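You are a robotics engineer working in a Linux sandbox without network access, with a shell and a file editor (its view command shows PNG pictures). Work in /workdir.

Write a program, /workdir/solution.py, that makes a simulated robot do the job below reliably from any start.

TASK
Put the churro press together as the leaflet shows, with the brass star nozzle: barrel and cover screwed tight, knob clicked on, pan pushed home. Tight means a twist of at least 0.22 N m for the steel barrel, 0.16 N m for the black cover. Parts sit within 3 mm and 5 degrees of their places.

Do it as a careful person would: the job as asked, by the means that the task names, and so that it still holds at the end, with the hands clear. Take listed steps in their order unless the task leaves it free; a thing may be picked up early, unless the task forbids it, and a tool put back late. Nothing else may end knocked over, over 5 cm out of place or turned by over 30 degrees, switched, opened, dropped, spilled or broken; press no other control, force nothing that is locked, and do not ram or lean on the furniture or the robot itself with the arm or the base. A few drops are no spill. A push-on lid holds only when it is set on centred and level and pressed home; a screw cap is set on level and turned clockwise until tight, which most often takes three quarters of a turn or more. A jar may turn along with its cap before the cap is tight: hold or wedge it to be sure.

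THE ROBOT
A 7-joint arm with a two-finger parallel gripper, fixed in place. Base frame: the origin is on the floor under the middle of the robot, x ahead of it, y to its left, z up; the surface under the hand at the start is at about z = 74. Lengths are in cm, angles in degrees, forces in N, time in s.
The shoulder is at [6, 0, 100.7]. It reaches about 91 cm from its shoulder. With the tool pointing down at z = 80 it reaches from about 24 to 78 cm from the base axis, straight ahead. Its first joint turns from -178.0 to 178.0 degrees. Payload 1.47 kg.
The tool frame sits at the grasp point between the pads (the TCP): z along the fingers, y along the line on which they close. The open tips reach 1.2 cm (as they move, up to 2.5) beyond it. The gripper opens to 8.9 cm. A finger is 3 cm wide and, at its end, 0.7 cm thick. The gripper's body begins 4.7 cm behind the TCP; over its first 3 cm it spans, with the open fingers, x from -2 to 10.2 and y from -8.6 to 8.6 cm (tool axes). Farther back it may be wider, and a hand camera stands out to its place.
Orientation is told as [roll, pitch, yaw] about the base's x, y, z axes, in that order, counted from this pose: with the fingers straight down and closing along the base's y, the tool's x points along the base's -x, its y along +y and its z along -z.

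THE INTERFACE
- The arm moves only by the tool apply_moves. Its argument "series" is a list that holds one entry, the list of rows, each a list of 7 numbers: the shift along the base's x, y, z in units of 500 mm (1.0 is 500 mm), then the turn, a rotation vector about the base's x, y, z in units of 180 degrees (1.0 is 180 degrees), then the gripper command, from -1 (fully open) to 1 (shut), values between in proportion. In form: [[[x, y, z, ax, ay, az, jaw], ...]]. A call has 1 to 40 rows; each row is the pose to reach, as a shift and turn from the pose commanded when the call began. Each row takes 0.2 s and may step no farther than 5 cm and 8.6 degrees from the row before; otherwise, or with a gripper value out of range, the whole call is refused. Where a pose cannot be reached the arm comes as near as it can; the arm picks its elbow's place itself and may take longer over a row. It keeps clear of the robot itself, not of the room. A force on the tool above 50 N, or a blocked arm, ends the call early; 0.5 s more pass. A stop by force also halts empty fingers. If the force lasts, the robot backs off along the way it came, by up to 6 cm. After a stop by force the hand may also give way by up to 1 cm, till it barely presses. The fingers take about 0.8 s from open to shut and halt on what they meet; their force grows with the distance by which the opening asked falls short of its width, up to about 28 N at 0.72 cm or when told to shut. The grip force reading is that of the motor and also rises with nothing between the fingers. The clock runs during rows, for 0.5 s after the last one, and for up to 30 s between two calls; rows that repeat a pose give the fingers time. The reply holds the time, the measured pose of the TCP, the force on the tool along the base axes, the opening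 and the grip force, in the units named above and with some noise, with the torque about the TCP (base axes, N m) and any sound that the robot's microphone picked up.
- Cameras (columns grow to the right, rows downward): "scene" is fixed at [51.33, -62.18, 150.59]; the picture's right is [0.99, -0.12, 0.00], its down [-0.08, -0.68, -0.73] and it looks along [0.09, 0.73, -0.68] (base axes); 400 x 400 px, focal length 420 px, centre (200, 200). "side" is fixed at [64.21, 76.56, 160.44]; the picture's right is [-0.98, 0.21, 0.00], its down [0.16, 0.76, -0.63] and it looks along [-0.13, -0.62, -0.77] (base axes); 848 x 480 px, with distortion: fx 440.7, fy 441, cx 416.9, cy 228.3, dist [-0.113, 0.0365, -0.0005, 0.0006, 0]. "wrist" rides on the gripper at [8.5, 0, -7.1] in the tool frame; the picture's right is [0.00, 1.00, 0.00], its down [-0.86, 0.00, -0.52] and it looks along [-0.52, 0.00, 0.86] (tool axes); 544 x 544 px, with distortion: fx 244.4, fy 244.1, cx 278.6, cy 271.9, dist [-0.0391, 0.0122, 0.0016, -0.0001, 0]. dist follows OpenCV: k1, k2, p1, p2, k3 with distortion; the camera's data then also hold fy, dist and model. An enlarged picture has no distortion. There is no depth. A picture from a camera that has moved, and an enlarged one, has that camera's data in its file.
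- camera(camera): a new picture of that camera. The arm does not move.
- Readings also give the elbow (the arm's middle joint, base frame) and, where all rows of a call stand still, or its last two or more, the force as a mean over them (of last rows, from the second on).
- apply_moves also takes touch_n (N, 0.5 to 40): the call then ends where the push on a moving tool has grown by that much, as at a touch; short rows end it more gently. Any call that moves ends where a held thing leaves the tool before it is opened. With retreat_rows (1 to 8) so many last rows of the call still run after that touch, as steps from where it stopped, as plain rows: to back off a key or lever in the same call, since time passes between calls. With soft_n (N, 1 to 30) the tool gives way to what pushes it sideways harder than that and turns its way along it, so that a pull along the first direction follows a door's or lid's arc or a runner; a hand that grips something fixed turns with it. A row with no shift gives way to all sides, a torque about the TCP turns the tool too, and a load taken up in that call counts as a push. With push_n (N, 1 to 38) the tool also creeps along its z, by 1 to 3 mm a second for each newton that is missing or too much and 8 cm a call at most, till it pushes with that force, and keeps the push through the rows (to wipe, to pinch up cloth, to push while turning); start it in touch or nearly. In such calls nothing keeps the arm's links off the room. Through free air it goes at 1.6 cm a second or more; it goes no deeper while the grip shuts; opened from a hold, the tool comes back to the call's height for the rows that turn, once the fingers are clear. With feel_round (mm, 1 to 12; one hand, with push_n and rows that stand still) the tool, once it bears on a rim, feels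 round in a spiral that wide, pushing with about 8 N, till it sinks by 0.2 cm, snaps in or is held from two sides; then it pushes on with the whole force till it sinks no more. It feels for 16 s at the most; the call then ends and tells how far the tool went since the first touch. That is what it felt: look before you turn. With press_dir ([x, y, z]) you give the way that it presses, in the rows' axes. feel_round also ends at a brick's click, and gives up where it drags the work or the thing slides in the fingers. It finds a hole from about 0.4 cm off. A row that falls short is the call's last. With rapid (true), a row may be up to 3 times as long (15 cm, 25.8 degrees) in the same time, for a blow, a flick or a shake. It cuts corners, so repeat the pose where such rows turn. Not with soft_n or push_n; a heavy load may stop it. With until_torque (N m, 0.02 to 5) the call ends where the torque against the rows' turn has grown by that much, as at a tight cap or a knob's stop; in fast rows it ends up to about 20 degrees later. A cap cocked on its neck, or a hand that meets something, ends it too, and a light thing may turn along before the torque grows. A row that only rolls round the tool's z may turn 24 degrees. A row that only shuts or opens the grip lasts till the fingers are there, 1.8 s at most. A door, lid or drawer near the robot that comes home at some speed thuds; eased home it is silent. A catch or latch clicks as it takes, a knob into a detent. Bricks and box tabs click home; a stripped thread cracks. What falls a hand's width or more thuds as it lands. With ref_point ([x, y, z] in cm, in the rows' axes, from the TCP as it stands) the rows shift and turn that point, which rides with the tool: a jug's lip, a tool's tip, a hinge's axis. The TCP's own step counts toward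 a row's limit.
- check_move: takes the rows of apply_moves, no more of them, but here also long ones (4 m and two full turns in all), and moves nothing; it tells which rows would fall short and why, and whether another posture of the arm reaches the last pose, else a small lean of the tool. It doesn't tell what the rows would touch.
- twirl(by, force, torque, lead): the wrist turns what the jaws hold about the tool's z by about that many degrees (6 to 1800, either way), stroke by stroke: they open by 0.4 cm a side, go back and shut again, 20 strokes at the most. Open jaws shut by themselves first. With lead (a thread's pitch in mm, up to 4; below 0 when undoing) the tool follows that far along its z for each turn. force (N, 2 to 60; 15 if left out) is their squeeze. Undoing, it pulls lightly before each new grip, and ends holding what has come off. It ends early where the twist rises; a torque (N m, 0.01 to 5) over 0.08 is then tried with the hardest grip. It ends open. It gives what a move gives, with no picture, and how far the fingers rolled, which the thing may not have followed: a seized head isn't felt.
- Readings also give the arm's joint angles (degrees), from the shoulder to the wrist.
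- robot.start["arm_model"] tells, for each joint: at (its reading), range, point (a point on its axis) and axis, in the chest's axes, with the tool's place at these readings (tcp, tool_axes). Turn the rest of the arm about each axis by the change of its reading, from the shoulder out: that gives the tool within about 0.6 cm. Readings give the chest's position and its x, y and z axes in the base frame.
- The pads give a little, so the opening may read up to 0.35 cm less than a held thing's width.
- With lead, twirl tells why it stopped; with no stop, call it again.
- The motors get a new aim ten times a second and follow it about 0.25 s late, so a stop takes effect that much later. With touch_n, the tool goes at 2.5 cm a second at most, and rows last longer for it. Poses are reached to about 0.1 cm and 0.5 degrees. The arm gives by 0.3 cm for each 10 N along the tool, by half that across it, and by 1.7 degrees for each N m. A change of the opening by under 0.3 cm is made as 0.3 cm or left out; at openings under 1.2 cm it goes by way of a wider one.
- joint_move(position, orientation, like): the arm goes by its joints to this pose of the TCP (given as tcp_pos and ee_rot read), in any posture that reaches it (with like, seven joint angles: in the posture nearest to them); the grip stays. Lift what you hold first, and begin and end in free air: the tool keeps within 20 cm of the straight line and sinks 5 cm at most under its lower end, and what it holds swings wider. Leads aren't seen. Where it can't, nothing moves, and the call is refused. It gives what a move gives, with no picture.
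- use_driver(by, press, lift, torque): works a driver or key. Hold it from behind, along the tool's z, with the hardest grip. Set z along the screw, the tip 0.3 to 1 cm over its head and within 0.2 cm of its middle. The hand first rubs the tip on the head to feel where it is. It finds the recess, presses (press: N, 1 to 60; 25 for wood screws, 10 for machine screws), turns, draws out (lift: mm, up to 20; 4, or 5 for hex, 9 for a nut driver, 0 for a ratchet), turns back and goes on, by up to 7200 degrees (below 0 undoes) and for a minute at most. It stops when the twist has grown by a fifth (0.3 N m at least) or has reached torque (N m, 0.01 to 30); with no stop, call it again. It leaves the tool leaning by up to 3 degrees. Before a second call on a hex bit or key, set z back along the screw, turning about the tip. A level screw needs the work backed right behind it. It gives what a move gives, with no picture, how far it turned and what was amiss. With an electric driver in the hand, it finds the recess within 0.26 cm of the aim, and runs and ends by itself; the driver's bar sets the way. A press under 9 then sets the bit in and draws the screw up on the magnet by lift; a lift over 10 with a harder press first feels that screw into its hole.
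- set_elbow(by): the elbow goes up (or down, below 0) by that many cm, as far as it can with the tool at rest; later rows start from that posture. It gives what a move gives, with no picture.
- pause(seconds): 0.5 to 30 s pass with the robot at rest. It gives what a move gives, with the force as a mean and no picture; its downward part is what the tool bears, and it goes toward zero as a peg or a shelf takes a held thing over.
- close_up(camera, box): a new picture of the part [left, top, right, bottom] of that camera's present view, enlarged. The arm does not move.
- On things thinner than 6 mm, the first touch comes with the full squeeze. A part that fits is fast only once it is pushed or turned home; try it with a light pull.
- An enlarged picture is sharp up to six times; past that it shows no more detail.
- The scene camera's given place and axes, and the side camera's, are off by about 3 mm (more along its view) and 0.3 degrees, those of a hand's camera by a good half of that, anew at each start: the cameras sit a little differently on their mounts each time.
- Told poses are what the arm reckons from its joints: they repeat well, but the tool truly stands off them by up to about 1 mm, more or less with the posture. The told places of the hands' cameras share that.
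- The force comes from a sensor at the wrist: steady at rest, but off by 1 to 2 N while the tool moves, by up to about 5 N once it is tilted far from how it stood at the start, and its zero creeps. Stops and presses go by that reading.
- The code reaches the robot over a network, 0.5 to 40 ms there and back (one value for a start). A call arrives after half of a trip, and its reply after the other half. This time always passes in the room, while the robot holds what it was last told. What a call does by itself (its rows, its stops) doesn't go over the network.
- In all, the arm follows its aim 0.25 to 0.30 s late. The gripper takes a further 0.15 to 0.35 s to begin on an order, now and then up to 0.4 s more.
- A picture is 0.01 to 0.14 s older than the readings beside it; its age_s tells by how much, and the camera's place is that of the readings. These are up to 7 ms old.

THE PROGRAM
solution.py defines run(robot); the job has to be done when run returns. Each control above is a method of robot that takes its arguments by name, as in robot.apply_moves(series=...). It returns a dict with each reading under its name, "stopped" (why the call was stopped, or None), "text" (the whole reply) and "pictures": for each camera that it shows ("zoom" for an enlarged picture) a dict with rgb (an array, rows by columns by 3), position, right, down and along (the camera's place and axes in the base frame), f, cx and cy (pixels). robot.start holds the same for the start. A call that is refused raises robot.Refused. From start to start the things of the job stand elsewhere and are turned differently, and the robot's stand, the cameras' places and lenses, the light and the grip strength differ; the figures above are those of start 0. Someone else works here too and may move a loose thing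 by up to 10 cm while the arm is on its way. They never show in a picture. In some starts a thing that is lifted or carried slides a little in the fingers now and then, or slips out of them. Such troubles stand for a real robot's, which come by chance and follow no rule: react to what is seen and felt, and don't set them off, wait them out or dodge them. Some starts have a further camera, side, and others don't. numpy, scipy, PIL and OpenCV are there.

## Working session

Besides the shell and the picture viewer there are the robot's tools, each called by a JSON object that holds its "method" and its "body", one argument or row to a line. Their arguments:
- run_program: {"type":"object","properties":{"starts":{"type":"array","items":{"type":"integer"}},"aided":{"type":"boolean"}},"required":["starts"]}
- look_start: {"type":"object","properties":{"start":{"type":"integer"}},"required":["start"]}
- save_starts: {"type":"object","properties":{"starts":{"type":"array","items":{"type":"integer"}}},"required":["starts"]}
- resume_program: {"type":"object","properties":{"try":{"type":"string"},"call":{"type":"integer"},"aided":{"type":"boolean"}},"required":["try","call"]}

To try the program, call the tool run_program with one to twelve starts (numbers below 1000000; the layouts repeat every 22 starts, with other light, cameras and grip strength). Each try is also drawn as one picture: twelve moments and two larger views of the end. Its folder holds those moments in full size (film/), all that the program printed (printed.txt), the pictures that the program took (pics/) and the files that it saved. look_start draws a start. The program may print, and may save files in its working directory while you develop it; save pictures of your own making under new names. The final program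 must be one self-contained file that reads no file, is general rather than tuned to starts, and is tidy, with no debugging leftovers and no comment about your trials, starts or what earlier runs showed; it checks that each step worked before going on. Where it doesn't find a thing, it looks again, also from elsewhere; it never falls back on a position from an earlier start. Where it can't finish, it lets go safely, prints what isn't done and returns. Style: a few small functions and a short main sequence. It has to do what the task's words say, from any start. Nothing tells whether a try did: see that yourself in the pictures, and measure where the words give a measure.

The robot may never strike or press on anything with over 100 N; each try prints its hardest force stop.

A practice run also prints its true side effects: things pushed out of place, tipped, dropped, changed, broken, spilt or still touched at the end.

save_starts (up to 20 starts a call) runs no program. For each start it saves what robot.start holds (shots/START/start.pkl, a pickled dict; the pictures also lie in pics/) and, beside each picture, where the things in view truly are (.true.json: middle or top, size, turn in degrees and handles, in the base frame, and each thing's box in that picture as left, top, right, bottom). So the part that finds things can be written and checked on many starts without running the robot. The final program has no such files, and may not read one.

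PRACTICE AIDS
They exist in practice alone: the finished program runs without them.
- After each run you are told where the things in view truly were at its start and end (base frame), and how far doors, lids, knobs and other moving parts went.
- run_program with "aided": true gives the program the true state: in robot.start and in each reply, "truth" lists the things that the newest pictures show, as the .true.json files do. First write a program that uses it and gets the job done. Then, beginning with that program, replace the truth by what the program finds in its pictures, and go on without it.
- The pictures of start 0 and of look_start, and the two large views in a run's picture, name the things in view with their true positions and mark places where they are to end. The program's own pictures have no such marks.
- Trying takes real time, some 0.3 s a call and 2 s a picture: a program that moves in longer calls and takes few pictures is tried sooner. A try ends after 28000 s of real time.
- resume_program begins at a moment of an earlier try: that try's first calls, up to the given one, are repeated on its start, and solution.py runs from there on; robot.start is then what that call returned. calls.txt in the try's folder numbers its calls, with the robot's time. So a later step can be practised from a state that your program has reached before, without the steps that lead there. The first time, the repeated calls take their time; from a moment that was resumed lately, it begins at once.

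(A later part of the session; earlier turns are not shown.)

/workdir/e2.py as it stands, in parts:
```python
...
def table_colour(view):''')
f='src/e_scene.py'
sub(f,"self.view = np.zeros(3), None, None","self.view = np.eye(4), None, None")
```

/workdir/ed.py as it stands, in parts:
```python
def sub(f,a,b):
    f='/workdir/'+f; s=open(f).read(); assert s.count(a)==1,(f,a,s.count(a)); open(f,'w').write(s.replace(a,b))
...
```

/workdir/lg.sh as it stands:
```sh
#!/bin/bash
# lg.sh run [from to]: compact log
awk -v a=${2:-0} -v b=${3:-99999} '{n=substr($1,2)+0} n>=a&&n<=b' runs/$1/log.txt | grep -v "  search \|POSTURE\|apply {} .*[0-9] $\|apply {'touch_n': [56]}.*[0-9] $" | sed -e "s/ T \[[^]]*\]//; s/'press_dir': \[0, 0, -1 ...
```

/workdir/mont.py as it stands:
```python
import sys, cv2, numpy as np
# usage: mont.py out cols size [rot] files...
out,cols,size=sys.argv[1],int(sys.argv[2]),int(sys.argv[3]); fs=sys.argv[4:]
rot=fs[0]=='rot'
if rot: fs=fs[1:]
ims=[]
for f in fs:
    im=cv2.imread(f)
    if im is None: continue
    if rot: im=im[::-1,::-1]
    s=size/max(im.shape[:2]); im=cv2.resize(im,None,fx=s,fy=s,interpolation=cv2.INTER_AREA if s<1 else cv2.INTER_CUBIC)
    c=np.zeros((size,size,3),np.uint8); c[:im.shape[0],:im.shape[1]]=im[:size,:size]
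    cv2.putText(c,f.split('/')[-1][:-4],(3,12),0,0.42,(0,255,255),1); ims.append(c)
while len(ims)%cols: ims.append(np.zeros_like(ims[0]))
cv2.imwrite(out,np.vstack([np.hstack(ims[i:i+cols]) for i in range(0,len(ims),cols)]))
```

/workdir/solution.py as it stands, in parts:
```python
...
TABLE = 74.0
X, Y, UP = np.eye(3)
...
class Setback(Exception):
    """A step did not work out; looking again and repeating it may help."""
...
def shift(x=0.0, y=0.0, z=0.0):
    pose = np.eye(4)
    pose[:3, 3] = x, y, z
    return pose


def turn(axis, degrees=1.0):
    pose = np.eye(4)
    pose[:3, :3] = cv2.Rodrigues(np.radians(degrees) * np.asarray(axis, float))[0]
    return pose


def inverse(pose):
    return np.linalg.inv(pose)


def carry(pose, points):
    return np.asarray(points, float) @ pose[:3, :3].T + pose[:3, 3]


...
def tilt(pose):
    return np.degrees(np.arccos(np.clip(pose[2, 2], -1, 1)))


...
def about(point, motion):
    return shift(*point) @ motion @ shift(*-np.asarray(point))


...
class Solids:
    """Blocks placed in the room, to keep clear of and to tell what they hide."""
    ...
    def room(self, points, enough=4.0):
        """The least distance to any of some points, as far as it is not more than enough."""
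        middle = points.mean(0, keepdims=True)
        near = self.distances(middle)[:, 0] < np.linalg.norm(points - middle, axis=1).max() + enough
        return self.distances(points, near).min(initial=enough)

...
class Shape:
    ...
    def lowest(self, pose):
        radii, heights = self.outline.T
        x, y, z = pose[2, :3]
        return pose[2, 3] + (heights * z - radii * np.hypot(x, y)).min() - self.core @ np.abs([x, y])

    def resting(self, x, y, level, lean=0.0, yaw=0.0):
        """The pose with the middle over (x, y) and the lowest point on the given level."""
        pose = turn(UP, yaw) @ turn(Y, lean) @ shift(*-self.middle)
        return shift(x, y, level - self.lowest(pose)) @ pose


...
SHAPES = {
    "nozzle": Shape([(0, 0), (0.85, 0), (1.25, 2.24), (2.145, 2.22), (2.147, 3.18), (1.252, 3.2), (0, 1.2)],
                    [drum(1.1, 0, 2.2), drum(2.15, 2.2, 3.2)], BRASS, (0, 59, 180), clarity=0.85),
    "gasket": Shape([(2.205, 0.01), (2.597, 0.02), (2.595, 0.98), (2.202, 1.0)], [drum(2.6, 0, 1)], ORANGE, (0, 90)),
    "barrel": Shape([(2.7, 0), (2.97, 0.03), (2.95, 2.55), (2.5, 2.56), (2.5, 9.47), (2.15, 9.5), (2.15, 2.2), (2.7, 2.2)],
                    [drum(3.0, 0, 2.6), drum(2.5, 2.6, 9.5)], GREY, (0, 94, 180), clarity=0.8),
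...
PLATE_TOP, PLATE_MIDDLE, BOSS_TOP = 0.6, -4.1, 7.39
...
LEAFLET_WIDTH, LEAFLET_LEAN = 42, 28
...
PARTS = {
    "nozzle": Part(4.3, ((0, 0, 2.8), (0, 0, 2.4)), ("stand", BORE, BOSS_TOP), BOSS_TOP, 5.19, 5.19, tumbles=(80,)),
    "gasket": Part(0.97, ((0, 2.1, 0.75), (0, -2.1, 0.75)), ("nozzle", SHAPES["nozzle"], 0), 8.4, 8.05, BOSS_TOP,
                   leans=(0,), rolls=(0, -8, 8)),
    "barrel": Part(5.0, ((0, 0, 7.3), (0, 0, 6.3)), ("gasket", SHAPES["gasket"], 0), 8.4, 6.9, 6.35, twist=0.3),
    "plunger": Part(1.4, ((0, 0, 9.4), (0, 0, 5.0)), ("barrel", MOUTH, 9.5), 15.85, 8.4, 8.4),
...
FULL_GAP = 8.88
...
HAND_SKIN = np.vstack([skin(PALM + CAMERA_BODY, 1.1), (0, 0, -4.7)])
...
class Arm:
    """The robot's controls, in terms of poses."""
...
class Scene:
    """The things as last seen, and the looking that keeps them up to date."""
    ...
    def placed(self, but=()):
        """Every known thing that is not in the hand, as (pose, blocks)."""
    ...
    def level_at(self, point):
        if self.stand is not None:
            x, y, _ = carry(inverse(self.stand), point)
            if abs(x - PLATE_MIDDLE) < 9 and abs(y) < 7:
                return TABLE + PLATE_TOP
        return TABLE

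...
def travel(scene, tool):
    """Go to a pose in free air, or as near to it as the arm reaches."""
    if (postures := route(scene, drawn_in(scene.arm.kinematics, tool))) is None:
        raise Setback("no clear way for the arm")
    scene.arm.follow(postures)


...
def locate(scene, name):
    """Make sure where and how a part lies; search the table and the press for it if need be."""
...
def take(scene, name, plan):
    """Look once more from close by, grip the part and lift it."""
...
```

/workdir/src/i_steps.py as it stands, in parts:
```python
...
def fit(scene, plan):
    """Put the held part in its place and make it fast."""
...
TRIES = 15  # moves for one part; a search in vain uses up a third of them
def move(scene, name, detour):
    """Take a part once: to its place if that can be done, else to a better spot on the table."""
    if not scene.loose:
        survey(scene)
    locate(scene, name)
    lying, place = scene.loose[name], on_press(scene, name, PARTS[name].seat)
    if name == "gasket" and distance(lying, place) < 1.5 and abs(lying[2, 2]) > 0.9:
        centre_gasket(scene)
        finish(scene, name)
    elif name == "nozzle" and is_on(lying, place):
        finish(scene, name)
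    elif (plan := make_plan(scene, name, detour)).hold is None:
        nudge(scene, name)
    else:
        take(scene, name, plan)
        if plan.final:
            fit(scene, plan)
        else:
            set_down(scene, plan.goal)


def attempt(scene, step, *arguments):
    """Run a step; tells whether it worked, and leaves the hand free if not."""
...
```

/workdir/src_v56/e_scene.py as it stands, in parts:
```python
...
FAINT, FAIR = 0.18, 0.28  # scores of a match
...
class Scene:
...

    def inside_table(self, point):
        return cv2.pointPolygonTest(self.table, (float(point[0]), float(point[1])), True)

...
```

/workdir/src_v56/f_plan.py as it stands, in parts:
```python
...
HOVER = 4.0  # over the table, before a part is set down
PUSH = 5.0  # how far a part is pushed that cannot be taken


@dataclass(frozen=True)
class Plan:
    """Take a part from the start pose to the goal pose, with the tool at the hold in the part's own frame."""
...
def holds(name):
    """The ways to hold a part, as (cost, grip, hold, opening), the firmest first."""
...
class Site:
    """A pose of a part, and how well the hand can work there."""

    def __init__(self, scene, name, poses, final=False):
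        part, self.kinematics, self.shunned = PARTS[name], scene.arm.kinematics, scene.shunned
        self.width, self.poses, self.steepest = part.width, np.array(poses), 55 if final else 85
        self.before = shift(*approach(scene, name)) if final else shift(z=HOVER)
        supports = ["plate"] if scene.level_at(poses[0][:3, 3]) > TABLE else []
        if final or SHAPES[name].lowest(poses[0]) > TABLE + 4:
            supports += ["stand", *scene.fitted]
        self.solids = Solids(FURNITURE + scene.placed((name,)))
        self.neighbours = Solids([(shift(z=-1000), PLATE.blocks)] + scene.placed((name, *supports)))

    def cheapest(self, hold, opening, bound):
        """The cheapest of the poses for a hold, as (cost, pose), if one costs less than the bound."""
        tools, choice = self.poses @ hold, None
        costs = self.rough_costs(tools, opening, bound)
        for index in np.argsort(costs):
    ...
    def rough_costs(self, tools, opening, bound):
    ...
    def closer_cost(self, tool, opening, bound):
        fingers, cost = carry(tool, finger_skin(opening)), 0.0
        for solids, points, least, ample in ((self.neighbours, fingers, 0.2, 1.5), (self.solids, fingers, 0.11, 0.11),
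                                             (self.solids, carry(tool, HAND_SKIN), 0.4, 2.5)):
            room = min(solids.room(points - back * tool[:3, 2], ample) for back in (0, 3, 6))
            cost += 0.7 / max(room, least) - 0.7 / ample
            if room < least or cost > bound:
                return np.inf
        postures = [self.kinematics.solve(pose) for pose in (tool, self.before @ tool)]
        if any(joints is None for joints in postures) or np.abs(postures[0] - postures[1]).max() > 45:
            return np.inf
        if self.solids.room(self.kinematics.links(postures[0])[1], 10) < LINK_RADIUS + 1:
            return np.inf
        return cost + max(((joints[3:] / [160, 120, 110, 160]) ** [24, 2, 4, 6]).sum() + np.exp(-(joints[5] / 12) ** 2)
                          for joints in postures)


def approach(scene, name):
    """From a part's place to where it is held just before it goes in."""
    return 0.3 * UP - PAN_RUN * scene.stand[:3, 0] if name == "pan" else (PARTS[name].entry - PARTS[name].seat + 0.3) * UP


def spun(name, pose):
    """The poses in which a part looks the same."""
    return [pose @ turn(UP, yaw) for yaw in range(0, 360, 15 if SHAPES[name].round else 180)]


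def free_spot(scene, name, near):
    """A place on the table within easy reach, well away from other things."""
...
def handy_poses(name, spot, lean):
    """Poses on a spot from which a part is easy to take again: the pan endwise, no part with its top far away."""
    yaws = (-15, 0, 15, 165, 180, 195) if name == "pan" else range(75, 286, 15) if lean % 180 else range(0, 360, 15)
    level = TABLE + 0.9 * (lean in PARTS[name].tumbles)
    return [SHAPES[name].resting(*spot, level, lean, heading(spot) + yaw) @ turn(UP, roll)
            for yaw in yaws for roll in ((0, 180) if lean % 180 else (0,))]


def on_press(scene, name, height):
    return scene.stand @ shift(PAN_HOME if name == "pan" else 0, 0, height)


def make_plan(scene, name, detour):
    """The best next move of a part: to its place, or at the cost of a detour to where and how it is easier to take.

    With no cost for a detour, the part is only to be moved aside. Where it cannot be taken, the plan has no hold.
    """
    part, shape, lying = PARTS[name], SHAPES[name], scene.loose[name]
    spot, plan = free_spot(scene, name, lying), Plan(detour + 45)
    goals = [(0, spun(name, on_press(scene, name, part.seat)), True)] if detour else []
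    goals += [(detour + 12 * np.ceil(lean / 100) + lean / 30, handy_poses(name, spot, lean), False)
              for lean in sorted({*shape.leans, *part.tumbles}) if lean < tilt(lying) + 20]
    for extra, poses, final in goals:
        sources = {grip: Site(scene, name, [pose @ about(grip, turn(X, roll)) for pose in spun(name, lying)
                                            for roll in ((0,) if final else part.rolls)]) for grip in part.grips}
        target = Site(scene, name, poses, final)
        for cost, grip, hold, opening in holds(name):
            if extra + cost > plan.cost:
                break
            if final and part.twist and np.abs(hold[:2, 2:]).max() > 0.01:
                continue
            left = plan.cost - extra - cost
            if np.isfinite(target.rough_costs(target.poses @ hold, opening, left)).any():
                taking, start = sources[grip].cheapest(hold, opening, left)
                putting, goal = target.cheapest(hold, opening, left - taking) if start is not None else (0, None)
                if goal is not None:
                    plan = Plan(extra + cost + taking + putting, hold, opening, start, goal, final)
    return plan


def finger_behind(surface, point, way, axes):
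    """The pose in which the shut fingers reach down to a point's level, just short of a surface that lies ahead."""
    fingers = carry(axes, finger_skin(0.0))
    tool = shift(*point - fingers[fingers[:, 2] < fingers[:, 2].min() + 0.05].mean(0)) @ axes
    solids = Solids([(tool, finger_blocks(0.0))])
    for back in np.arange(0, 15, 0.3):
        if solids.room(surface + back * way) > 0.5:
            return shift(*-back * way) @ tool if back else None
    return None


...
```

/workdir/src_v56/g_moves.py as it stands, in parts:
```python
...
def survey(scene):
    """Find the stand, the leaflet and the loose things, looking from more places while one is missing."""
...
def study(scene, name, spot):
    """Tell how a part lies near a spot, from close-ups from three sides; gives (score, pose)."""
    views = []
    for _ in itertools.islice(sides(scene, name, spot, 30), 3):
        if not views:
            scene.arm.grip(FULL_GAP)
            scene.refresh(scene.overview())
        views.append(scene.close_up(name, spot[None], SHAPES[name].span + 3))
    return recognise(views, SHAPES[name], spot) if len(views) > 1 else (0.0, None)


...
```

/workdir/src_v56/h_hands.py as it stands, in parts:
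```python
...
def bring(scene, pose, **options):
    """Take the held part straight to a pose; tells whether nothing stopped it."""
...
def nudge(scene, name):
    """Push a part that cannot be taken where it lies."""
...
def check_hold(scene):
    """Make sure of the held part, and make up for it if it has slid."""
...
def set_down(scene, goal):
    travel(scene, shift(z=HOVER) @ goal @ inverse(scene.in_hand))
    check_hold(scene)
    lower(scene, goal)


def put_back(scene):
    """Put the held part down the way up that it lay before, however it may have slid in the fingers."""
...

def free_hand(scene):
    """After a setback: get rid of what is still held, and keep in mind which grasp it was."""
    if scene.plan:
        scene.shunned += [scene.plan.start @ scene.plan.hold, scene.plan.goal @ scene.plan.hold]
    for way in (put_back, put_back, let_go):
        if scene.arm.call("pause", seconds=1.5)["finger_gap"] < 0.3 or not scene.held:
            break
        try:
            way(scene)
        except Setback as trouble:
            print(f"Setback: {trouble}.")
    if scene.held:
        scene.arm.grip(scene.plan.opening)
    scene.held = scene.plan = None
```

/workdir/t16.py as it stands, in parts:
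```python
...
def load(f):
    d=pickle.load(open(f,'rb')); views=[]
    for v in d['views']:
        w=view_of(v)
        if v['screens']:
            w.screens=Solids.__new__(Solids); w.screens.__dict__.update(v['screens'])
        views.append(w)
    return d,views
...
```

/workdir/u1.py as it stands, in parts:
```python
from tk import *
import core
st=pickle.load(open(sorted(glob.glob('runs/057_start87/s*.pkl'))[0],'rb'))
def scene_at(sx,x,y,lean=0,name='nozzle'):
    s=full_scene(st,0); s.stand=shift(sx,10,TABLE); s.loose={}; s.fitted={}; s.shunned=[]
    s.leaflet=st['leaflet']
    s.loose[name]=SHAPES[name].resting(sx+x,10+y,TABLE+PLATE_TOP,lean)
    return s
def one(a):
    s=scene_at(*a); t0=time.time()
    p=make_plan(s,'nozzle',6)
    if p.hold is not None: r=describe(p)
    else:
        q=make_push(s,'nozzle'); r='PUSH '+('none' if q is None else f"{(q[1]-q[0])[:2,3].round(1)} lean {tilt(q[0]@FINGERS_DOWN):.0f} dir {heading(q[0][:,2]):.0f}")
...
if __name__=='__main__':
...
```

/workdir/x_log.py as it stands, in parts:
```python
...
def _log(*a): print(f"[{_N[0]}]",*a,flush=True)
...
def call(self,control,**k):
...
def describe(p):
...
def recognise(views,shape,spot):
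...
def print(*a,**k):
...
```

View /workdir/v/a.png

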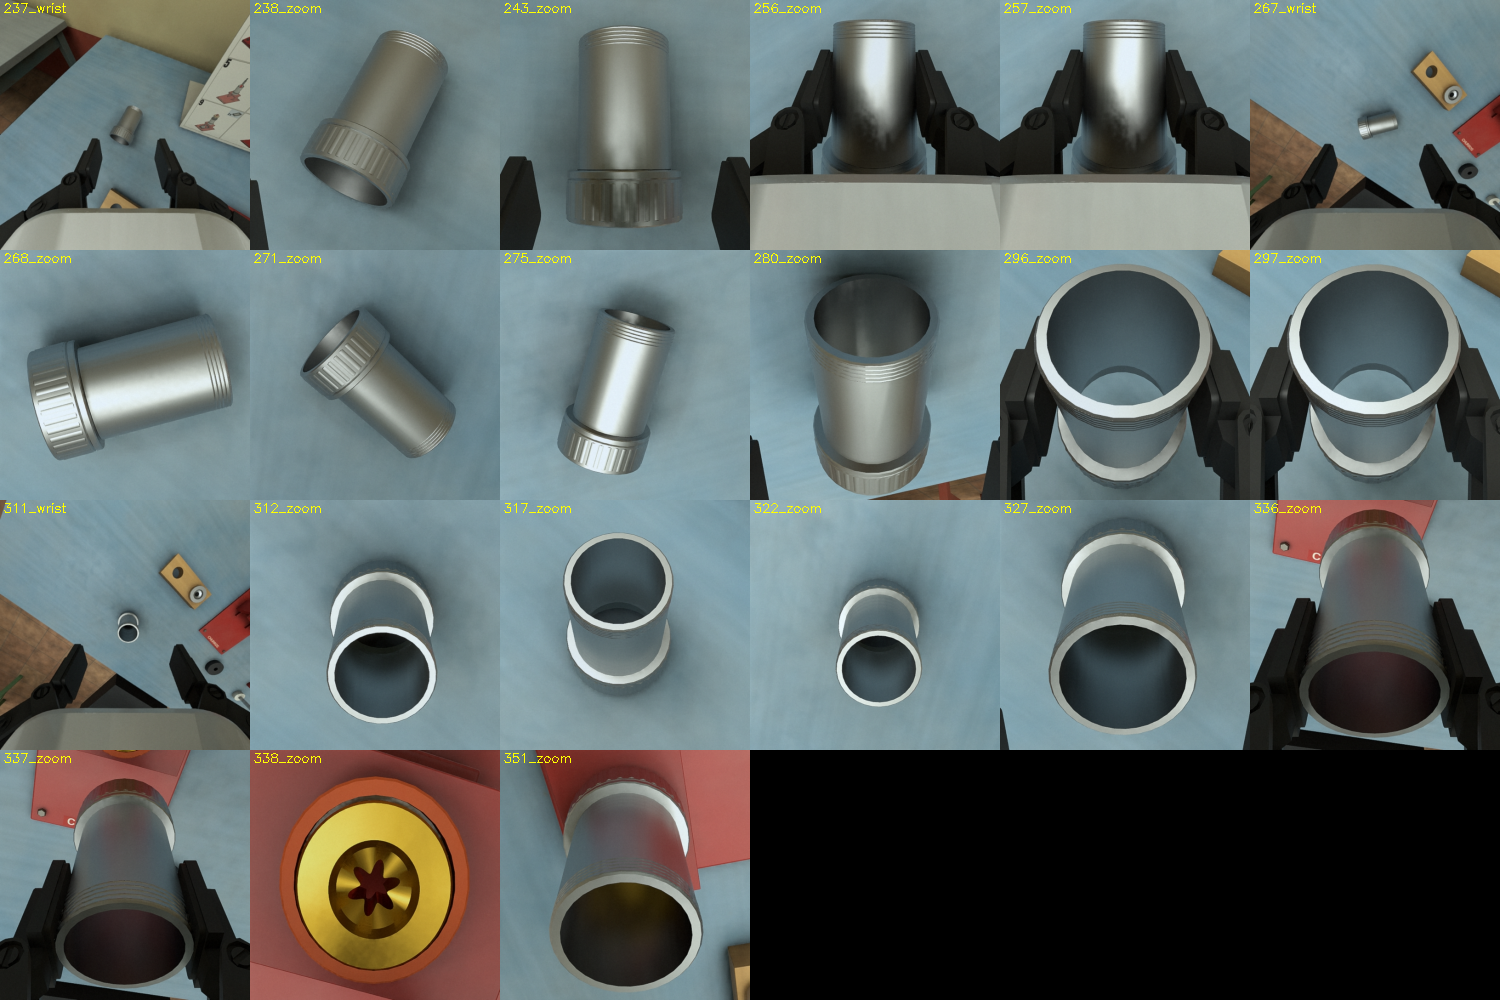

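```bash
cd /workdir && cp -r src src_v60 && python3 - <<'E'
from ed import sub
f='src/f_plan.py'
sub(f,'''PUSH = 5.0  # how far a part is pushed that cannot be taken
''','''PUSH = 5.0  # how far a part is pushed that cannot be taken
POKE_FROM, POKE_TO, POKE_HEIGHT = 4.4, -1.2, 3.25  # the way of the plunger's tip under the bridge, in the stand's frame
''')
sub(f,'''    """A pose of a part, and how well the hand can work there."""

    def __init__(self, scene, name, poses, final=False):
        part, self.kinematics, self.shunned = PARTS[name], scene.arm.kinematics, scene.shunned
        self.width, self.poses, self.steepest = part.width, np.array(poses), 55 if final else 85
        self.before = shift(*approach(scene, name)) if final else shift(z=HOVER)
        supports = ["plate"] if scene.level_at(poses[0][:3, 3]) > TABLE else []
        if final or SHAPES[name].lowest(poses[0]) > TABLE + 4:
''','''    """Poses of a part, and how well the hand can work there; a final site is one at the press, with a way in."""

    def __init__(self, scene, name, poses, way_in=None):
        self.final, self.kinematics, self.shunned = way_in is not None, scene.arm.kinematics, scene.shunned
        self.width, self.poses, self.steepest = PARTS[name].width, np.array(poses), 55 if self.final else 85
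        self.before = shift(*way_in) if self.final else shift(z=HOVER)
        supports = ["plate"] if scene.level_at(poses[0][:3, 3]) > TABLE else []
        if self.final or SHAPES[name].lowest(poses[0]) > TABLE + 4:
''')
s=open(f).read()
a=s.index('def make_plan('); b=s.index('def finger_behind(')
s=s[:a]+'''def best_move(scene, name, targets, bound):
    """The cheapest move of a part to one of some (extra cost, site). Where it cannot be taken, the plan has no hold."""
    part, lying, plan = PARTS[name], scene.loose[name], Plan(bound)
    for extra, target in targets:
        sources = {grip: Site(scene, name, [pose @ about(grip, turn(X, roll)) for pose in spun(name, lying)
                                            for roll in ((0,) if target.final else part.rolls)]) for grip in part.grips}
        for cost, grip, hold, opening in holds(name):
            if extra + cost > plan.cost:
                break
            if target.final and part.twist and np.abs(hold[:2, 2:]).max() > 0.01:
                continue
            left = plan.cost - extra - cost
            if np.isfinite(target.rough_costs(target.poses @ hold, opening, left)).any():
                taking, start = sources[grip].cheapest(hold, opening, left)
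                putting, goal = target.cheapest(hold, opening, left - taking) if start is not None else (0, None)
                if goal is not None:
                    plan = Plan(extra + cost + taking + putting, hold, opening, start, goal, target.final)
    return plan


def make_plan(scene, name, detour):
    """The best next move of a part: to its place, or at the cost of a detour to where and how it is easier to take.

    With no cost for a detour, the part is only to be moved aside.
    """
    part, lying = PARTS[name], scene.loose[name]
    spot, place = free_spot(scene, name, lying), on_press(scene, name, part.seat)
    targets = [(0, Site(scene, name, spun(name, place), approach(scene, name)))] if detour else []
    targets += [(detour + 12 * np.ceil(lean / 100) + lean / 30, Site(scene, name, handy_poses(name, spot, lean)))
                for lean in sorted({*SHAPES[name].leans, *part.tumbles}) if lean < tilt(lying) + 20]
    return best_move(scene, name, targets, detour + 45)


def make_poke(scene, aside, detour):
    """The plunger's best next move: to where it lies level, poked under the bridge from behind, or to lie on the table."""
    shape, spot = SHAPES["plunger"], free_spot(scene, "plunger", scene.loose["plunger"])
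    poked = scene.stand @ shift(POKE_TO + shape.height, aside, POKE_HEIGHT) @ turn(Y, -90)
    targets = [(0, Site(scene, "plunger", spun("plunger", poked), (POKE_FROM - POKE_TO) * scene.stand[:3, 0])),
               (detour, Site(scene, "plunger", handy_poses("plunger", spot, max(shape.leans))))]
    return best_move(scene, "plunger", targets, detour + 45)


'''+s[b:]
open(f,'w').write(s)
E
./build.sh; cp final_v60.py solution.py; cat > u2.py <<'E'
from u1 import *
def one(a):
    sx,y,px,py,lean,yaw=a
    s=scene_at(sx,1.6,y); s.loose['plunger']=SHAPES['plunger'].resting(px,py,TABLE,lean,yaw); t0=time.time()
    s.leaflet=shift(sx+19,10,TABLE)@turn(Y,LEAFLET_LEAN)
    p=make_poke(s,y,12)
    return f"{a} {describe(p) if p.hold is not None else None} {time.time()-t0:.0f}s"
if __name__=='__main__':
    A=[(sx,y,*p) for sx in (66,71) for y in (-1.2,) for p in ((50.3,2.6,0,0),(80.8,11.1-25,0,0),(62,-18,0,0),(50,-20,98.5,160),(50,-20,98.5,90))]
    with Pool(2) as P:
        for l in P.imap(one,A): print(l,flush=True)
E
timeout 560 python3 u2.py; grep -h "CAL" runs/061*/log.txt runs/05[57]*/log.txt | cut -c1-200 | head -20
```

```text
(66, -1.2, 50.3, 2.6, 0, 0) cost 9.6 FINAL pick[lean 70 cam -75] put[lean 20 cam 180] tilt 90 tcp [-1.5  0.   5.5] open 3.0 40s
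(66, -1.2, 80.8, -13.9, 0, 0) cost 7.9 FINAL pick[lean 70 cam -0] put[lean 20 cam 180] tilt 90 tcp [-1.5  0.   5.5] open 3.0 11s
(66, -1.2, 62, -18, 0, 0) cost 8.1 FINAL pick[lean 70 cam -15] put[lean 20 cam 180] tilt 90 tcp [-1.5  0.   5.5] open 3.0 16s
(66, -1.2, 50, -20, 98.5, 160) cost 2.4 FINAL pick[lean 19 cam -20] put[lean 10 cam -0] tilt 90 tcp [ 1.6 -0.   5.3] open 3.0 0s
(66, -1.2, 50, -20, 98.5, 90) cost 1.9 FINAL pick[lean 19 cam -90] put[lean 10 cam -0] tilt 90 tcp [ 1.6 -0.   5.3] open 3.0 0s
(71, -1.2, 50.3, 2.6, 0, 0) cost 9.8 FINAL pick[lean 70 cam -75] put[lean 20 cam 180] tilt 90 tcp [-1.5  0.   5.5] open 3.0 37s
(71, -1.2, 80.8, -13.9, 0, 0) cost 8.1 FINAL pick[lean 70 cam -0] put[lean 20 cam 180] tilt 90 tcp [-1.5  0.   5.5] open 3.0 12s
(71, -1.2, 62, -18, 0, 0) cost 8.3 FINAL pick[lean 70 cam -15] put[lean 20 cam 180] tilt 90 tcp [-1.5  0.   5.5] open 3.0 15s
(71, -1.2, 50, -20, 98.5, 160) cost 3.4 FINAL pick[lean 28 cam -20] put[lean 20 cam -0] tilt 90 tcp [ 1.7 -0.   5.6] open 3.0 1s
(71, -1.2, 50, -20, 98.5, 90) cost 3.2 FINAL pick[lean 28 cam -90] put[lean 20 cam -0] tilt 90 tcp [ 1.7 -0.   5.6] open 3.0 0s
[29] CAL [-0.05 -0.04 -0.16] [ 0.    0.01 -0.02] [66.05  9.92 74.  ] -0.2 leaflet [87.01 10.32]
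[54] CAL [ 0.07 -0.12 -0.1 ] [-0.02 -0.09  0.  ] [71.03 10.11 74.  ] -0.03 leaflet [91.71  4.93]
[54] CAL [-0.02 -0.1  -0.18] [ 0.08 -0.02  0.02] [71.08 14.88 74.  ] 0.11 leaflet [86.24 13.98]
[30] CAL [ 0.07  0.09 -0.1 ] [ 0.07 -0.13  0.  ] [66.02 19.95 74.  ] -0.55 leaflet [81.61 17.63]
[31] CAL [-0.09 -0.03 -0.23] [-0.06 -0.02  0.01] [65.92  9.93 74.  ] 0.08 leaflet [82.35 16.36]
[29] CAL [ 0.06 -0.14  0.  ] [-0.04 -0.07  0.02] [65.89 10.07 74.  ] 0.2 leaflet [87.04  0.29]
[43] CAL [-0.05  0.07  0.45] [-0.11  0.07 -0.01] [65.92 -0.08 74.  ] 0.01 leaflet [87.75 11.78]
[31] CAL [-0.03 -0.07 -0.14] [ 0.11 -0.14  0.04] [65.79  9.96 74.  ] -0.05 leaflet [85.96 -1.03]
[31] CAL [ 0.07 -0.11  0.12] [ 0.12 -0.03  0.01] [66.15  9.84 74.  ] -0.0 leaflet [86.51  0.47]
[29] CAL [-0.14  0.01  0.15] [ 0.04  0.14 -0.01] [66.15 10.05 74.  ] 0.16 leaflet [87.14  9.89]
[31] CAL [-0.14  0.09 -0.03] [-0.06 -0.06  0.01] [65.95 10.12 74.  ] -0.04 leaflet [85.24  7.51]
[31] CAL [ 0.01  0.01 -0.06] [ 0.02 -0.03  0.  ] [66.12  5.01 74.  ] -0.01 leaflet [86.83 14.89]
[31] CAL [-0.11 -0.08 -0.17] [ 0.02 -0.07  0.02] [66.01  9.89 74.  ] 0.08 leaflet [84.36 -3.02]
[29] CAL [ 0.17 -0.06  0.05] [-0.13  0.14 -0.01] [66.15  4.9  74.  ] -0.09 leaflet [86.02 13.02]
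[54] CAL [ 0.07  0.05 -0.3 ] [-0.02 -0.06  0.02] [71.08 10.01 74.  ] 0.14 leaflet [91.71  4.93]
[29] CAL [0.02 0.16 0.07] [ 0.2   0.06 -0.03] [65.99 -0.03 74.  ] 0.06 leaflet [ 85.46 -13.49]
```

```bash
cd /workdir && python3 - <<'E'
from ed import sub
f='src/f_plan.py'
sub(f,'''POKE_FROM, POKE_TO, POKE_HEIGHT = 4.4, -1.2, 3.25  # the way of the plunger's tip under the bridge, in the stand's frame
''','''POKE_END, POKE_HEIGHT, POKE_RUN = -1.2, 3.35, 5.8  # of the plunger's tip under the bridge, in the stand's frame
''')
sub(f,'''                return np.inf
        postures = [self''','''                return np.inf
        if self.final and self.solids.room(carry(self.before @ tool, HAND_SKIN)) < 0.4:
            return np.inf
        postures = [self''')
s=open(f).read()
a=s.index('def make_poke('); b=s.index('def finger_behind(')
s=s[:a]+'''def make_poke(scene, aside, detour):
    """The plunger's best next move: level and from behind in under the bridge, or onto its side on the table."""
    shape, way_in = SHAPES["plunger"], POKE_RUN * scene.stand[:3, 0]
    others, tip = Solids(scene.placed(("plunger", "nozzle"))), scene.stand @ shift(POKE_END, aside, POKE_HEIGHT)
    for yaw in (0, -20, 20, -35, 35, -50, 50):
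        poked = tip @ turn(UP, yaw) @ turn(Y, -90) @ shift(z=-shape.height)
        if min(others.room(carry(poked, shape.surface) + share * way_in) for share in (0, 0.5, 1)) > 0.15:
            on_side = handy_poses("plunger", free_spot(scene, "plunger", scene.loose["plunger"]), max(shape.leans))
            targets = [(0, Site(scene, "plunger", spun("plunger", poked), way_in)), (detour, Site(scene, "plunger", on_side))]
            return best_move(scene, "plunger", targets, detour + 45)
    return Plan(np.inf)


'''+s[b:]
open(f,'w').write(s)
f='src/h_hands.py'
sub(f,'''def free_hand(scene):''','''def poke_out(scene, aside, detour):
    """Push the nozzle out from under the bridge with the plunger's rod, or first lay the plunger ready for that."""
    locate(scene, "plunger")
    if (plan := make_poke(scene, aside, detour)).hold is None:
        scene.loose = {}
        raise Setback("no way to get at the nozzle")
    take(scene, "plunger", plan)
    if not plan.final:
        set_down(scene, plan.goal)
        return
    behind = shift(*POKE_RUN * scene.stand[:3, 0]) @ plan.goal
    travel(scene, shift(z=HOVER) @ behind @ inverse(scene.in_hand))
    check_hold(scene)
    if bring(scene, behind, pace=0.5, touch_n=3):
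        bring(scene, plan.goal, pace=0.2, touch_n=6)
        bring(scene, behind, pace=0.5, touch_n=10)
        scene.loose["nozzle"] = scene.stand @ shift(POKE_END - 3, aside, PLATE_TOP)
        scene.handled.add("nozzle")
    put_back(scene)


def free_hand(scene):''')
f='src/i_steps.py'
sub(f,'''    lying, place = scene.loose[name], on_press(scene, name, PARTS[name].seat)
''','''    lying, place = scene.loose[name], on_press(scene, name, PARTS[name].seat)
    x, y, z = carry(inverse(scene.stand) @ lying, SHAPES[name].middle)
''')
sub(f,'''    elif (plan := make_plan(scene, name, detour)).hold is None:
        nudge(scene, name)
    else:
        take(scene, name, plan)
        if plan.final:
            fit(scene, plan)
        else:
            set_down(scene, plan.goal)
''','''    elif (plan := make_plan(scene, name, detour)).hold is not None:
        take(scene, name, plan)
        if plan.final:
            fit(scene, plan)
        else:
            set_down(scene, plan.goal)
    elif name == "nozzle" and max(abs(x), abs(y), z) < 4:
        poke_out(scene, y, detour)
    else:
        nudge(scene, name)
''')
E
cat > x_poke.py <<'E'
_poke=make_poke
def make_poke(scene,*a):
    p=_poke(scene,*a); _log('POKE',a,describe(p) if p.hold is not None else 'NONE'); return p
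def fresh(robot,first):
    class R: start=pickle.load(open(f'/workdir/shots/{first}/start.pkl','rb'))
    arm=Arm(R); arm.robot=robot; arm.call('pause',seconds=0.5); return Scene(arm)
def until(scene,stop):
    tries = dict.fromkeys(PARTS, 0)
    while (name := next((name for name in PARTS if name not in scene.fitted), None)) and tries[name] < TRIES and name!=stop:
        attempt(scene, move, name, 6 + 2 * tries[name])
        tries[name] += 1 if scene.loose else TRIES / 3
    print('END',list(scene.fitted))
def run(robot):
    scene=fresh(robot,108); scene.arm.grip(FULL_GAP)
    attempt(scene,survey); attempt(scene,calibrate); until(scene,'gasket')
E
./build.sh x_log.py x_poke.py; python3 -m py_compile solution.py; sed -n 78,100p runs/060_start108/calls.txt | tr '\n' ';'
```

```text
78 187.3 s joint_move;79 188.8 s pause;80 188.9 s close_up;81 191.0 s pause;82 191.8 s joint_move;83 193.5 s joint_move;84 195.0 s pause;85 197.3 s apply_moves;86 197.3 s camera;87 197.6 s close_up;88 198.8 s joint_move;89 200.0 s joint_move;90 201.1 s joint_move;91 202.3 s joint_move;92 203.8 s pause;93 203.8 s close_up;94 204.9 s joint_move;95 206.3 s joint_move;96 207.6 s joint_move;97 208.7 s joint_move;98 209.9 s joint_move;99 211.4 s pause;100 211.4 s close_up;
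```

{"method": "save_starts", "body": {
  "starts": [108]
}}

```text
shots/108: start.pkl, pics/000_scene.true.json, pics/000_wrist.true.json, pics/000_side.true.json
```

{"method": "resume_program", "body": {
  "try": "060_start108",
  "call": 100
}}

```text
start 108: the program ran to its end; ended at 1607 s after 782 calls; force stops 0; side effects: none; picture: runs/069_start108/film.png
truly, at the start (base frame, cm): brass star nozzle middle [65.1, 9.1, 76.2], turned -67.0 degrees; orange gasket middle [83.8, 9.9, 74.5], turned -9.0 degrees; white plunger middle [50.3, 2.6, 80.5], turned -107.0 degrees; wooden palm disc middle [54.6, -12.5, 74.7], turned 133.0 degrees; steel drip pan middle [59.8, -32.2, 74.9], turned -105.0 degrees; steel barrel middle [47.4, 21.7, 76.8], turned -131.0 degrees; black cover middle [76.7, -6.4, 74.8], turned 141.0 degrees; red knob middle [79.1, -17.9, 75.1], turned 127.0 degrees; plain steel nozzle middle [63.0, 28.2, 76.0], turned -90.0 degrees
truly, at the end (base frame, cm): brass star nozzle middle [72.6, 8.8, 76.2], turned -71.0 degrees; orange gasket middle [83.8, 9.9, 74.5], turned -9.0 degrees; white plunger middle [50.3, 2.6, 80.5], turned -107.0 degrees; wooden palm disc middle [54.6, -12.5, 74.7], turned 133.0 degrees; steel drip pan middle [59.8, -32.2, 74.9], turned -105.0 degrees; steel barrel middle [47.4, 21.7, 76.8], turned -131.0 degrees; black cover middle [76.7, -6.4, 74.8], turned 141.0 degrees; red knob middle [79.1, -17.9, 75.1], turned 127.0 degrees; nozzle block middle [63.0, 32.0, 75.3], turned -90.0 degrees; plain steel nozzle middle [63.0, 28.2, 76.0], turned -90.0 degrees
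[267] Setback: no way to get at the nozzle.
[498] Setback: the nozzle is nowhere to be seen.
[781] Setback: the nozzle is nowhere to be seen.
[782] END []
```

```bash
cd /workdir && cp final_v60.py solution.py && grep "STUDY\|POKE\|PUSH\|PLAN\|!!\|inspect\|CAL" runs/069_start108/log.txt | sed 's/  */ /g' | cut -c1-150 | head -50
```

```text
[56] CAL [ 0.05 -0.14 -0.07] [-0.07 0. 0.01] [71.03 10.1 74. ] 0.03 leaflet [91.71 4.93]
[109] STUDY nozzle 0.06 spot [71.03 10.1 80.79] mid [71.29 10.47 80.86] tilt 146 low 4.35 off 6.13 views 3
[125] STUDY nozzle 0.21 spot [71.03 10.1 76. ] mid [70.8 10.03 78.67] tilt 136 low 2.05 off 4.42 views 3
[142] STUDY nozzle 0.11 spot [71.03 6.6 81.5 ] mid [72.52 9.31 78.79] tilt 106 low 2.30 off 4.06 views 3
[159] STUDY nozzle 0.06 spot [71.03 13.6 81.5 ] mid [71.27 10.46 80.77] tilt 147 low 4.28 off 6.02 views 3
[175] STUDY nozzle 0.08 spot [62.74 23.2 75.6 ] mid [63.21 26.57 77.37] tilt 106 low 0.88 off 3.25 views 3
[188] STUDY nozzle 0.04 spot [ 53.51 -11.8 75.55] mid [ 55.05 -12.19 75.66] tilt 176 low -0.07 off 0.24 views 3
[204] STUDY nozzle 0.08 spot [62.09 37.06 75.6 ] mid [64.07 36.66 76.11] tilt 103 low -0.35 off 1.96 views 3
[217] STUDY nozzle 0.04 spot [ 53.68 -13.65 75.6 ] mid [ 54.71 -12.88 75.55] tilt 173 low -0.30 off 0.39 views 3
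[234] STUDY nozzle 0.03 spot [ 55.48 -13.48 75.6 ] mid [ 54.96 -12.69 75.72] tilt 167 low -0.29 off 0.69 views 3
[250] STUDY nozzle 0.05 spot [59.24 35.41 75.55] mid [61.82 33.43 77.01] tilt 112 low 0.43 off 3.06 views 3
[264] STUDY nozzle 0.16 spot [61.87 26.48 75.55] mid [63.01 28.37 75.94] tilt 2 low 0.32 off 0.41 views 3
[267] PLAN nozzle NONE
[267] PUSH nozzle None
[267] !! Setback: no way to get at the nozzle.
[355] STUDY nozzle 0.06 spot [71.03 10.1 80.79] mid [71.25 10.48 80.82] tilt 146 low 4.31 off 6.11 views 3
[371] STUDY nozzle 0.19 spot [71.03 10.1 76. ] mid [70.18 10.21 79.13] tilt 134 low 2.49 off 5.00 views 3
[388] STUDY nozzle 0.13 spot [71.03 6.6 81.5 ] mid [72.59 10.21 79.12] tilt 105 low 2.63 off 4.38 views 3
[405] STUDY nozzle 0.07 spot [71.03 13.6 81.5 ] mid [71.26 10.46 80.78] tilt 147 low 4.28 off 6.01 views 3
[421] STUDY nozzle 0.05 spot [59.19 35.51 75.55] mid [61.88 32.87 76.86] tilt 112 low 0.28 off 2.92 views 3
[436] STUDY nozzle 0.02 spot [ 53.57 -11.78 75.55] mid [ 54.79 -12.97 76.06] tilt 22 low 0.25 off 1.36 views 3
[448] STUDY nozzle 0.03 spot [ 54.06 -13.65 75.6 ] mid [ 55.06 -12.45 75.47] tilt 168 low -0.52 off 0.67 views 3
[465] STUDY nozzle 0.03 spot [ 56.1 -13.26 75.6 ] mid [ 55.02 -12.04 75.95] tilt 27 low 0.14 off 1.48 views 3
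[484] STUDY nozzle 0.19 spot [62.24 26.17 75.6 ] mid [63.07 28.29 75.96] tilt 3 low 0.33 off 0.47 views 3
[498] STUDY nozzle 0.03 spot [64.11 38.2 75.55] mid [63.39 40.53 75.47] tilt 80 low -0.54 off 1.05 views 3
[498] !! Setback: the nozzle is nowhere to be seen.
[585] STUDY nozzle 0.04 spot [71.03 10.1 80.79] mid [71.7 9.37 79.99] tilt 30 low 4.18 off 5.18 views 3
[601] STUDY nozzle 0.18 spot [71.03 10.1 76. ] mid [70.18 9.89 79.11] tilt 133 low 2.46 off 5.01 views 3
[618] STUDY nozzle 0.07 spot [71.03 6.6 81.5 ] mid [71.38 10.26 81.06] tilt 153 low 4.68 off 6.02 views 3
[635] STUDY nozzle 0.08 spot [71.03 13.6 81.5 ] mid [71.29 10.43 80.81] tilt 145 low 4.29 off 6.13 views 3
[653] STUDY nozzle 0.13 spot [62.66 23.87 75.55] mid [63.12 26.78 76.77] tilt 111 low 0.20 off 2.82 views 3
[673] STUDY nozzle 0.06 spot [59.18 35.3 75.55] mid [62.14 33.9 76.28] tilt 112 low -0.31 off 2.37 views 3
[693] STUDY nozzle 0.02 spot [ 55.38 -11.64 75.55] mid [ 54.98 -12.01 75.47] tilt 19 low -0.32 off 1.01 views 3
[709] STUDY nozzle 0.07 spot [62.09 37.06 75.6 ] mid [62.33 37.38 76.42] tilt 110 low -0.14 off 2.45 views 3
[722] STUDY nozzle 0.03 spot [ 53.76 -13.67 75.6 ] mid [ 55.07 -12.6 75.52] tilt 165 low -0.55 off 0.74 views 3
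[739] STUDY nozzle 0.02 spot [ 55.62 -13.34 75.6 ] mid [ 55.11 -12.57 75.73] tilt 21 low -0.07 off 1.08 views 3
[754] STUDY nozzle 0.15 spot [61.16 26.54 75.55] mid [63.07 28.26 75.87] tilt 0 low 0.26 off 0.28 views 3
[769] STUDY nozzle 0.06 spot [62.67 34.91 75.55] mid [61.91 32.98 76.65] tilt 106 low 0.16 off 2.55 views 3
[781] STUDY nozzle 0.07 spot [64.08 38.2 75.55] mid [64.03 36.41 76.18] tilt 107 low -0.34 off 2.15 views 3
[781] !! Setback: the nozzle is nowhere to be seen.
[782] !! END []
```

View /workdir/runs/069_start108/r125_nozzle.jpg

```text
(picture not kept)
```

```bash
cd /workdir && cp src_v60/i_steps.py src_v60/h_hands.py src/ && python3 - <<'E'
from ed import sub
f='src/f_plan.py'
sub(f,'def make_poke(scene, aside, detour):','def make_poke(scene, detour):')
sub(f,'shift(POKE_END, aside, POKE_HEIGHT)','shift(POKE_END, 0, POKE_HEIGHT)')
f='src/h_hands.py'
sub(f,'''def free_hand(scene):''','''def poke(scene, goal):
    """Run the held plunger's rod in under the bridge and out again, and put the plunger down."""
    behind = shift(*POKE_RUN * scene.stand[:3, 0]) @ goal
    travel(scene, shift(z=HOVER) @ behind @ inverse(scene.in_hand))
    check_hold(scene)
    if not bring(scene, behind, pace=0.5, touch_n=3):
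        raise Setback("the plunger met something behind the stand")
    bring(scene, goal, pace=0.2, touch_n=6)
    bring(scene, behind, pace=0.5, touch_n=10)
    put_back(scene)


def clear_under_bridge(scene):
    """Push out a nozzle that may lie under the bridge, out of sight or of the fingers' reach."""
    survey(scene)
    for detour in (12, 24):
        locate(scene, "plunger")
        if (plan := make_poke(scene, detour)).hold is None:
            break
        take(scene, "plunger", plan)
        if plan.final:
            poke(scene, plan.goal)
            return
        set_down(scene, plan.goal)
    raise Setback("no way to reach under the bridge")


def free_hand(scene):''')
f='src/i_steps.py'
sub(f,'''        tries[name] += 1 if scene.loose else TRIES / 3
''','''        tries[name] += 1 if scene.loose else TRIES / 3
        if name == "nozzle" and not scene.loose and tries[name] < TRIES:
            any(attempt(scene, clear_under_bridge) for _ in range(3))
''')
f='src/g_moves.py'
sub(f,'''    return recognise(views, SHAPES[name], spot) if len(views) > 1 else (0.0, None)
''','''    if len(views) < 2:
        return 0.0, None
    score, pose = recognise(views, SHAPES[name], spot)
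    return (0.0, None) if score < FAIR and scene.in_block(carry(pose, SHAPES[name].middle)) else (score, pose)
''')
f='src/e_scene.py'
sub(f,'''    def inside_table(self, point):''','''    def in_block(self, point):
        """Whether a point is in the nozzle block, where the plain steel nozzle looks much like the brass one."""
        block = self.loose.get("nozzle block")
        return block is not None and Solids([(block, SHAPES["nozzle block"].blocks)]).room(point[None]) < 0

    def inside_table(self, point):''')
E
cat > x_poke.py <<'E'
_poke=make_poke
def make_poke(scene,*a):
    p=_poke(scene,*a); _log('POKE',a,describe(p) if p.hold is not None else 'NONE'); return p
def fresh(robot,first):
    class R: start=pickle.load(open(f'/workdir/shots/{first}/start.pkl','rb'))
    arm=Arm(R); arm.robot=robot; arm.call('pause',seconds=0.5); return Scene(arm)
def until(scene,stop):
    tries = dict.fromkeys(PARTS, 0)
    while (name := next((name for name in PARTS if name not in scene.fitted), None)) and tries[name] < 6 and name!=stop:
        attempt(scene, move, name, 6 + 2 * tries[name])
        tries[name] += 1 if scene.loose else TRIES / 3
        if name == "nozzle" and not scene.loose and tries[name] < 6:
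            any(attempt(scene, clear_under_bridge) for _ in range(3))
    print('END',list(scene.fitted))
def run(robot):
    scene=fresh(robot,108); scene.arm.grip(FULL_GAP)
    attempt(scene,survey); attempt(scene,calibrate); _S[0]=scene
    any(attempt(scene, clear_under_bridge) for _ in range(3))
    until(scene,'gasket')
E
./build.sh x_log.py x_poke.py; python3 -m py_compile solution.py
```

```text
(no output)
```

{"method": "resume_program", "body": {
  "try": "060_start108",
  "call": 100
}}

```text
start 108: the program ran to its end; ended at 748 s after 220 calls; force stops 0; side effects: none; picture: runs/070_start108/film.png
truly, at the start (base frame, cm): brass star nozzle middle [65.1, 9.1, 76.2], turned -67.0 degrees; orange gasket middle [83.8, 9.9, 74.5], turned -9.0 degrees; white plunger middle [50.3, 2.6, 80.5], turned -107.0 degrees; wooden palm disc middle [54.6, -12.5, 74.7], turned 133.0 degrees; steel drip pan middle [59.8, -32.2, 74.9], turned -105.0 degrees; steel barrel middle [47.4, 21.7, 76.8], turned -131.0 degrees; black cover middle [76.7, -6.4, 74.8], turned 141.0 degrees; red knob middle [79.1, -17.9, 75.1], turned 127.0 degrees; plain steel nozzle middle [63.0, 28.2, 76.0], turned -90.0 degrees
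truly, at the end (base frame, cm): brass star nozzle middle [71.1, 10.0, 80.8], turned -112.0 degrees; orange gasket middle [83.8, 9.9, 74.5], turned -9.0 degrees; white plunger middle [37.8, 38.0, 80.5], turned -65.0 degrees; wooden palm disc middle [54.6, -12.5, 74.7], turned 133.0 degrees; steel drip pan middle [59.8, -32.2, 74.9], turned -105.0 degrees; steel barrel middle [47.4, 21.7, 76.8], turned -131.0 degrees; black cover middle [76.7, -6.4, 74.8], turned 141.0 degrees; red knob middle [79.1, -17.9, 75.1], turned 127.0 degrees; plain steel nozzle middle [63.0, 28.2, 76.0], turned -90.0 degrees; nozzle block middle [63.0, 32.0, 75.3], turned -90.0 degrees; leaflet middle [101.0, 3.4, 87.3], turned -95.0 degrees
[220] END ['nozzle']
```

```bash
cd /workdir && ./lg.sh 070_start108 75 170 | grep -v STOCK | cut -c1-150 | head -30; F=runs/070_start108/film; python3 mont.py v/a.png 6 260 $F/0[3-9]*.png $F/1*.png $(ls runs/070_start108/r*_nozzle.jpg | head -1) $(ls runs/070_start108/m*plunger.jpg | head -2)
```

```text
[94] inspect plunger 0.69 mid [50.34 2.76 80.55] tilt 0 moved [ 0.01 0.1 -0. ] was 0
[94] POKE (12,) cost 10.3 final True from [50.34 2.76 74. ] tilt 0 pick[lean 70 cam 75] put[lean 20 cam 180] goal [82.94 10.1 77.35] tcp [-1.95 0. 5.7
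[102] measure plunger 0.90 at [50.39 2.75 74. ] d [ 0.05 -0.01 -0. ] 
[107] apply {'touch_n': 15} [49.87 0.77 82.75] F [-0.2 -0.9 -0.6] gap 1.4 27.9 
[115] measure plunger held 0.79 at [88.84 10.22 81.62] d [-0.14 0.11 -0.1 ] turn [-0.14 0.1 -0.1 ]
[116] SLID? plunger 0.88 d [-0.03 0.11 -0.12] turn [-0.19 -0.46 -0.13]
[117] apply {'touch_n': 3} [82.95 10.01 79.17] F [ 0. -1. 0.4] gap 1.4 27.9 
[119] apply {'touch_n': 10} [82.94 10.03 79.26] F [ 0. -1.1 -0.2] gap 1.4 27.5 
[120] measure plunger held 0.91 at [88.55 10.18 77.31] d [ 0.11 0.07 -0.09] turn [0.33 0.52 0.23]
[121] SLID? plunger 0.81 d [ 0.02 0.06 -0.17] turn [ 0.16 -1.47 0.13]
[122] apply {'touch_n': 15} [83. 9.95 82.32] F [-0.2 -1. -0.1] gap 1.4 28.3 
[129] apply {'touch_n': 4} [38.68 36.24 80.42] F [ 0. -0.8 -0.8] gap 1.4 27.7 
[130] apply {'touch_n': 3} [38.67 36.27 79.79] F [ 0.2 -0.6 0.2] gap 1.4 27.7 TOUCH
[132] == move nozzle cpu 318 t 589.0
[157] STUDY nozzle 0.31 spot [68.45 8.25 76.2 ] mid [68.4 8.34 76.18] tilt 0 low 0.58 off 0.03 views 3
[157] PLAN nozzle cost 14.2 final False from [68.4 8.34 74.6 ] tilt 0 pick[lean 40 cam 0] put[lean 40 cam -75] goal [48. 0. 74.] tcp [-2.01 0. 3.24] o
[163] measure nozzle 0.94 at [68.46 8.35 74.6 ] d [ 0.06 0.01 -0. ] turn [ 0. -0. 0.]
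[168] apply {'touch_n': 15} [61.95 8.44 78.05] F [-0.6 -1.3 -0.4] gap 4.24 27.7 
[169] apply {'touch_n': 15} [61.9 8.38 81.05] F [-0.7 -1.2 -0.7] gap 4.24 27.2 
```

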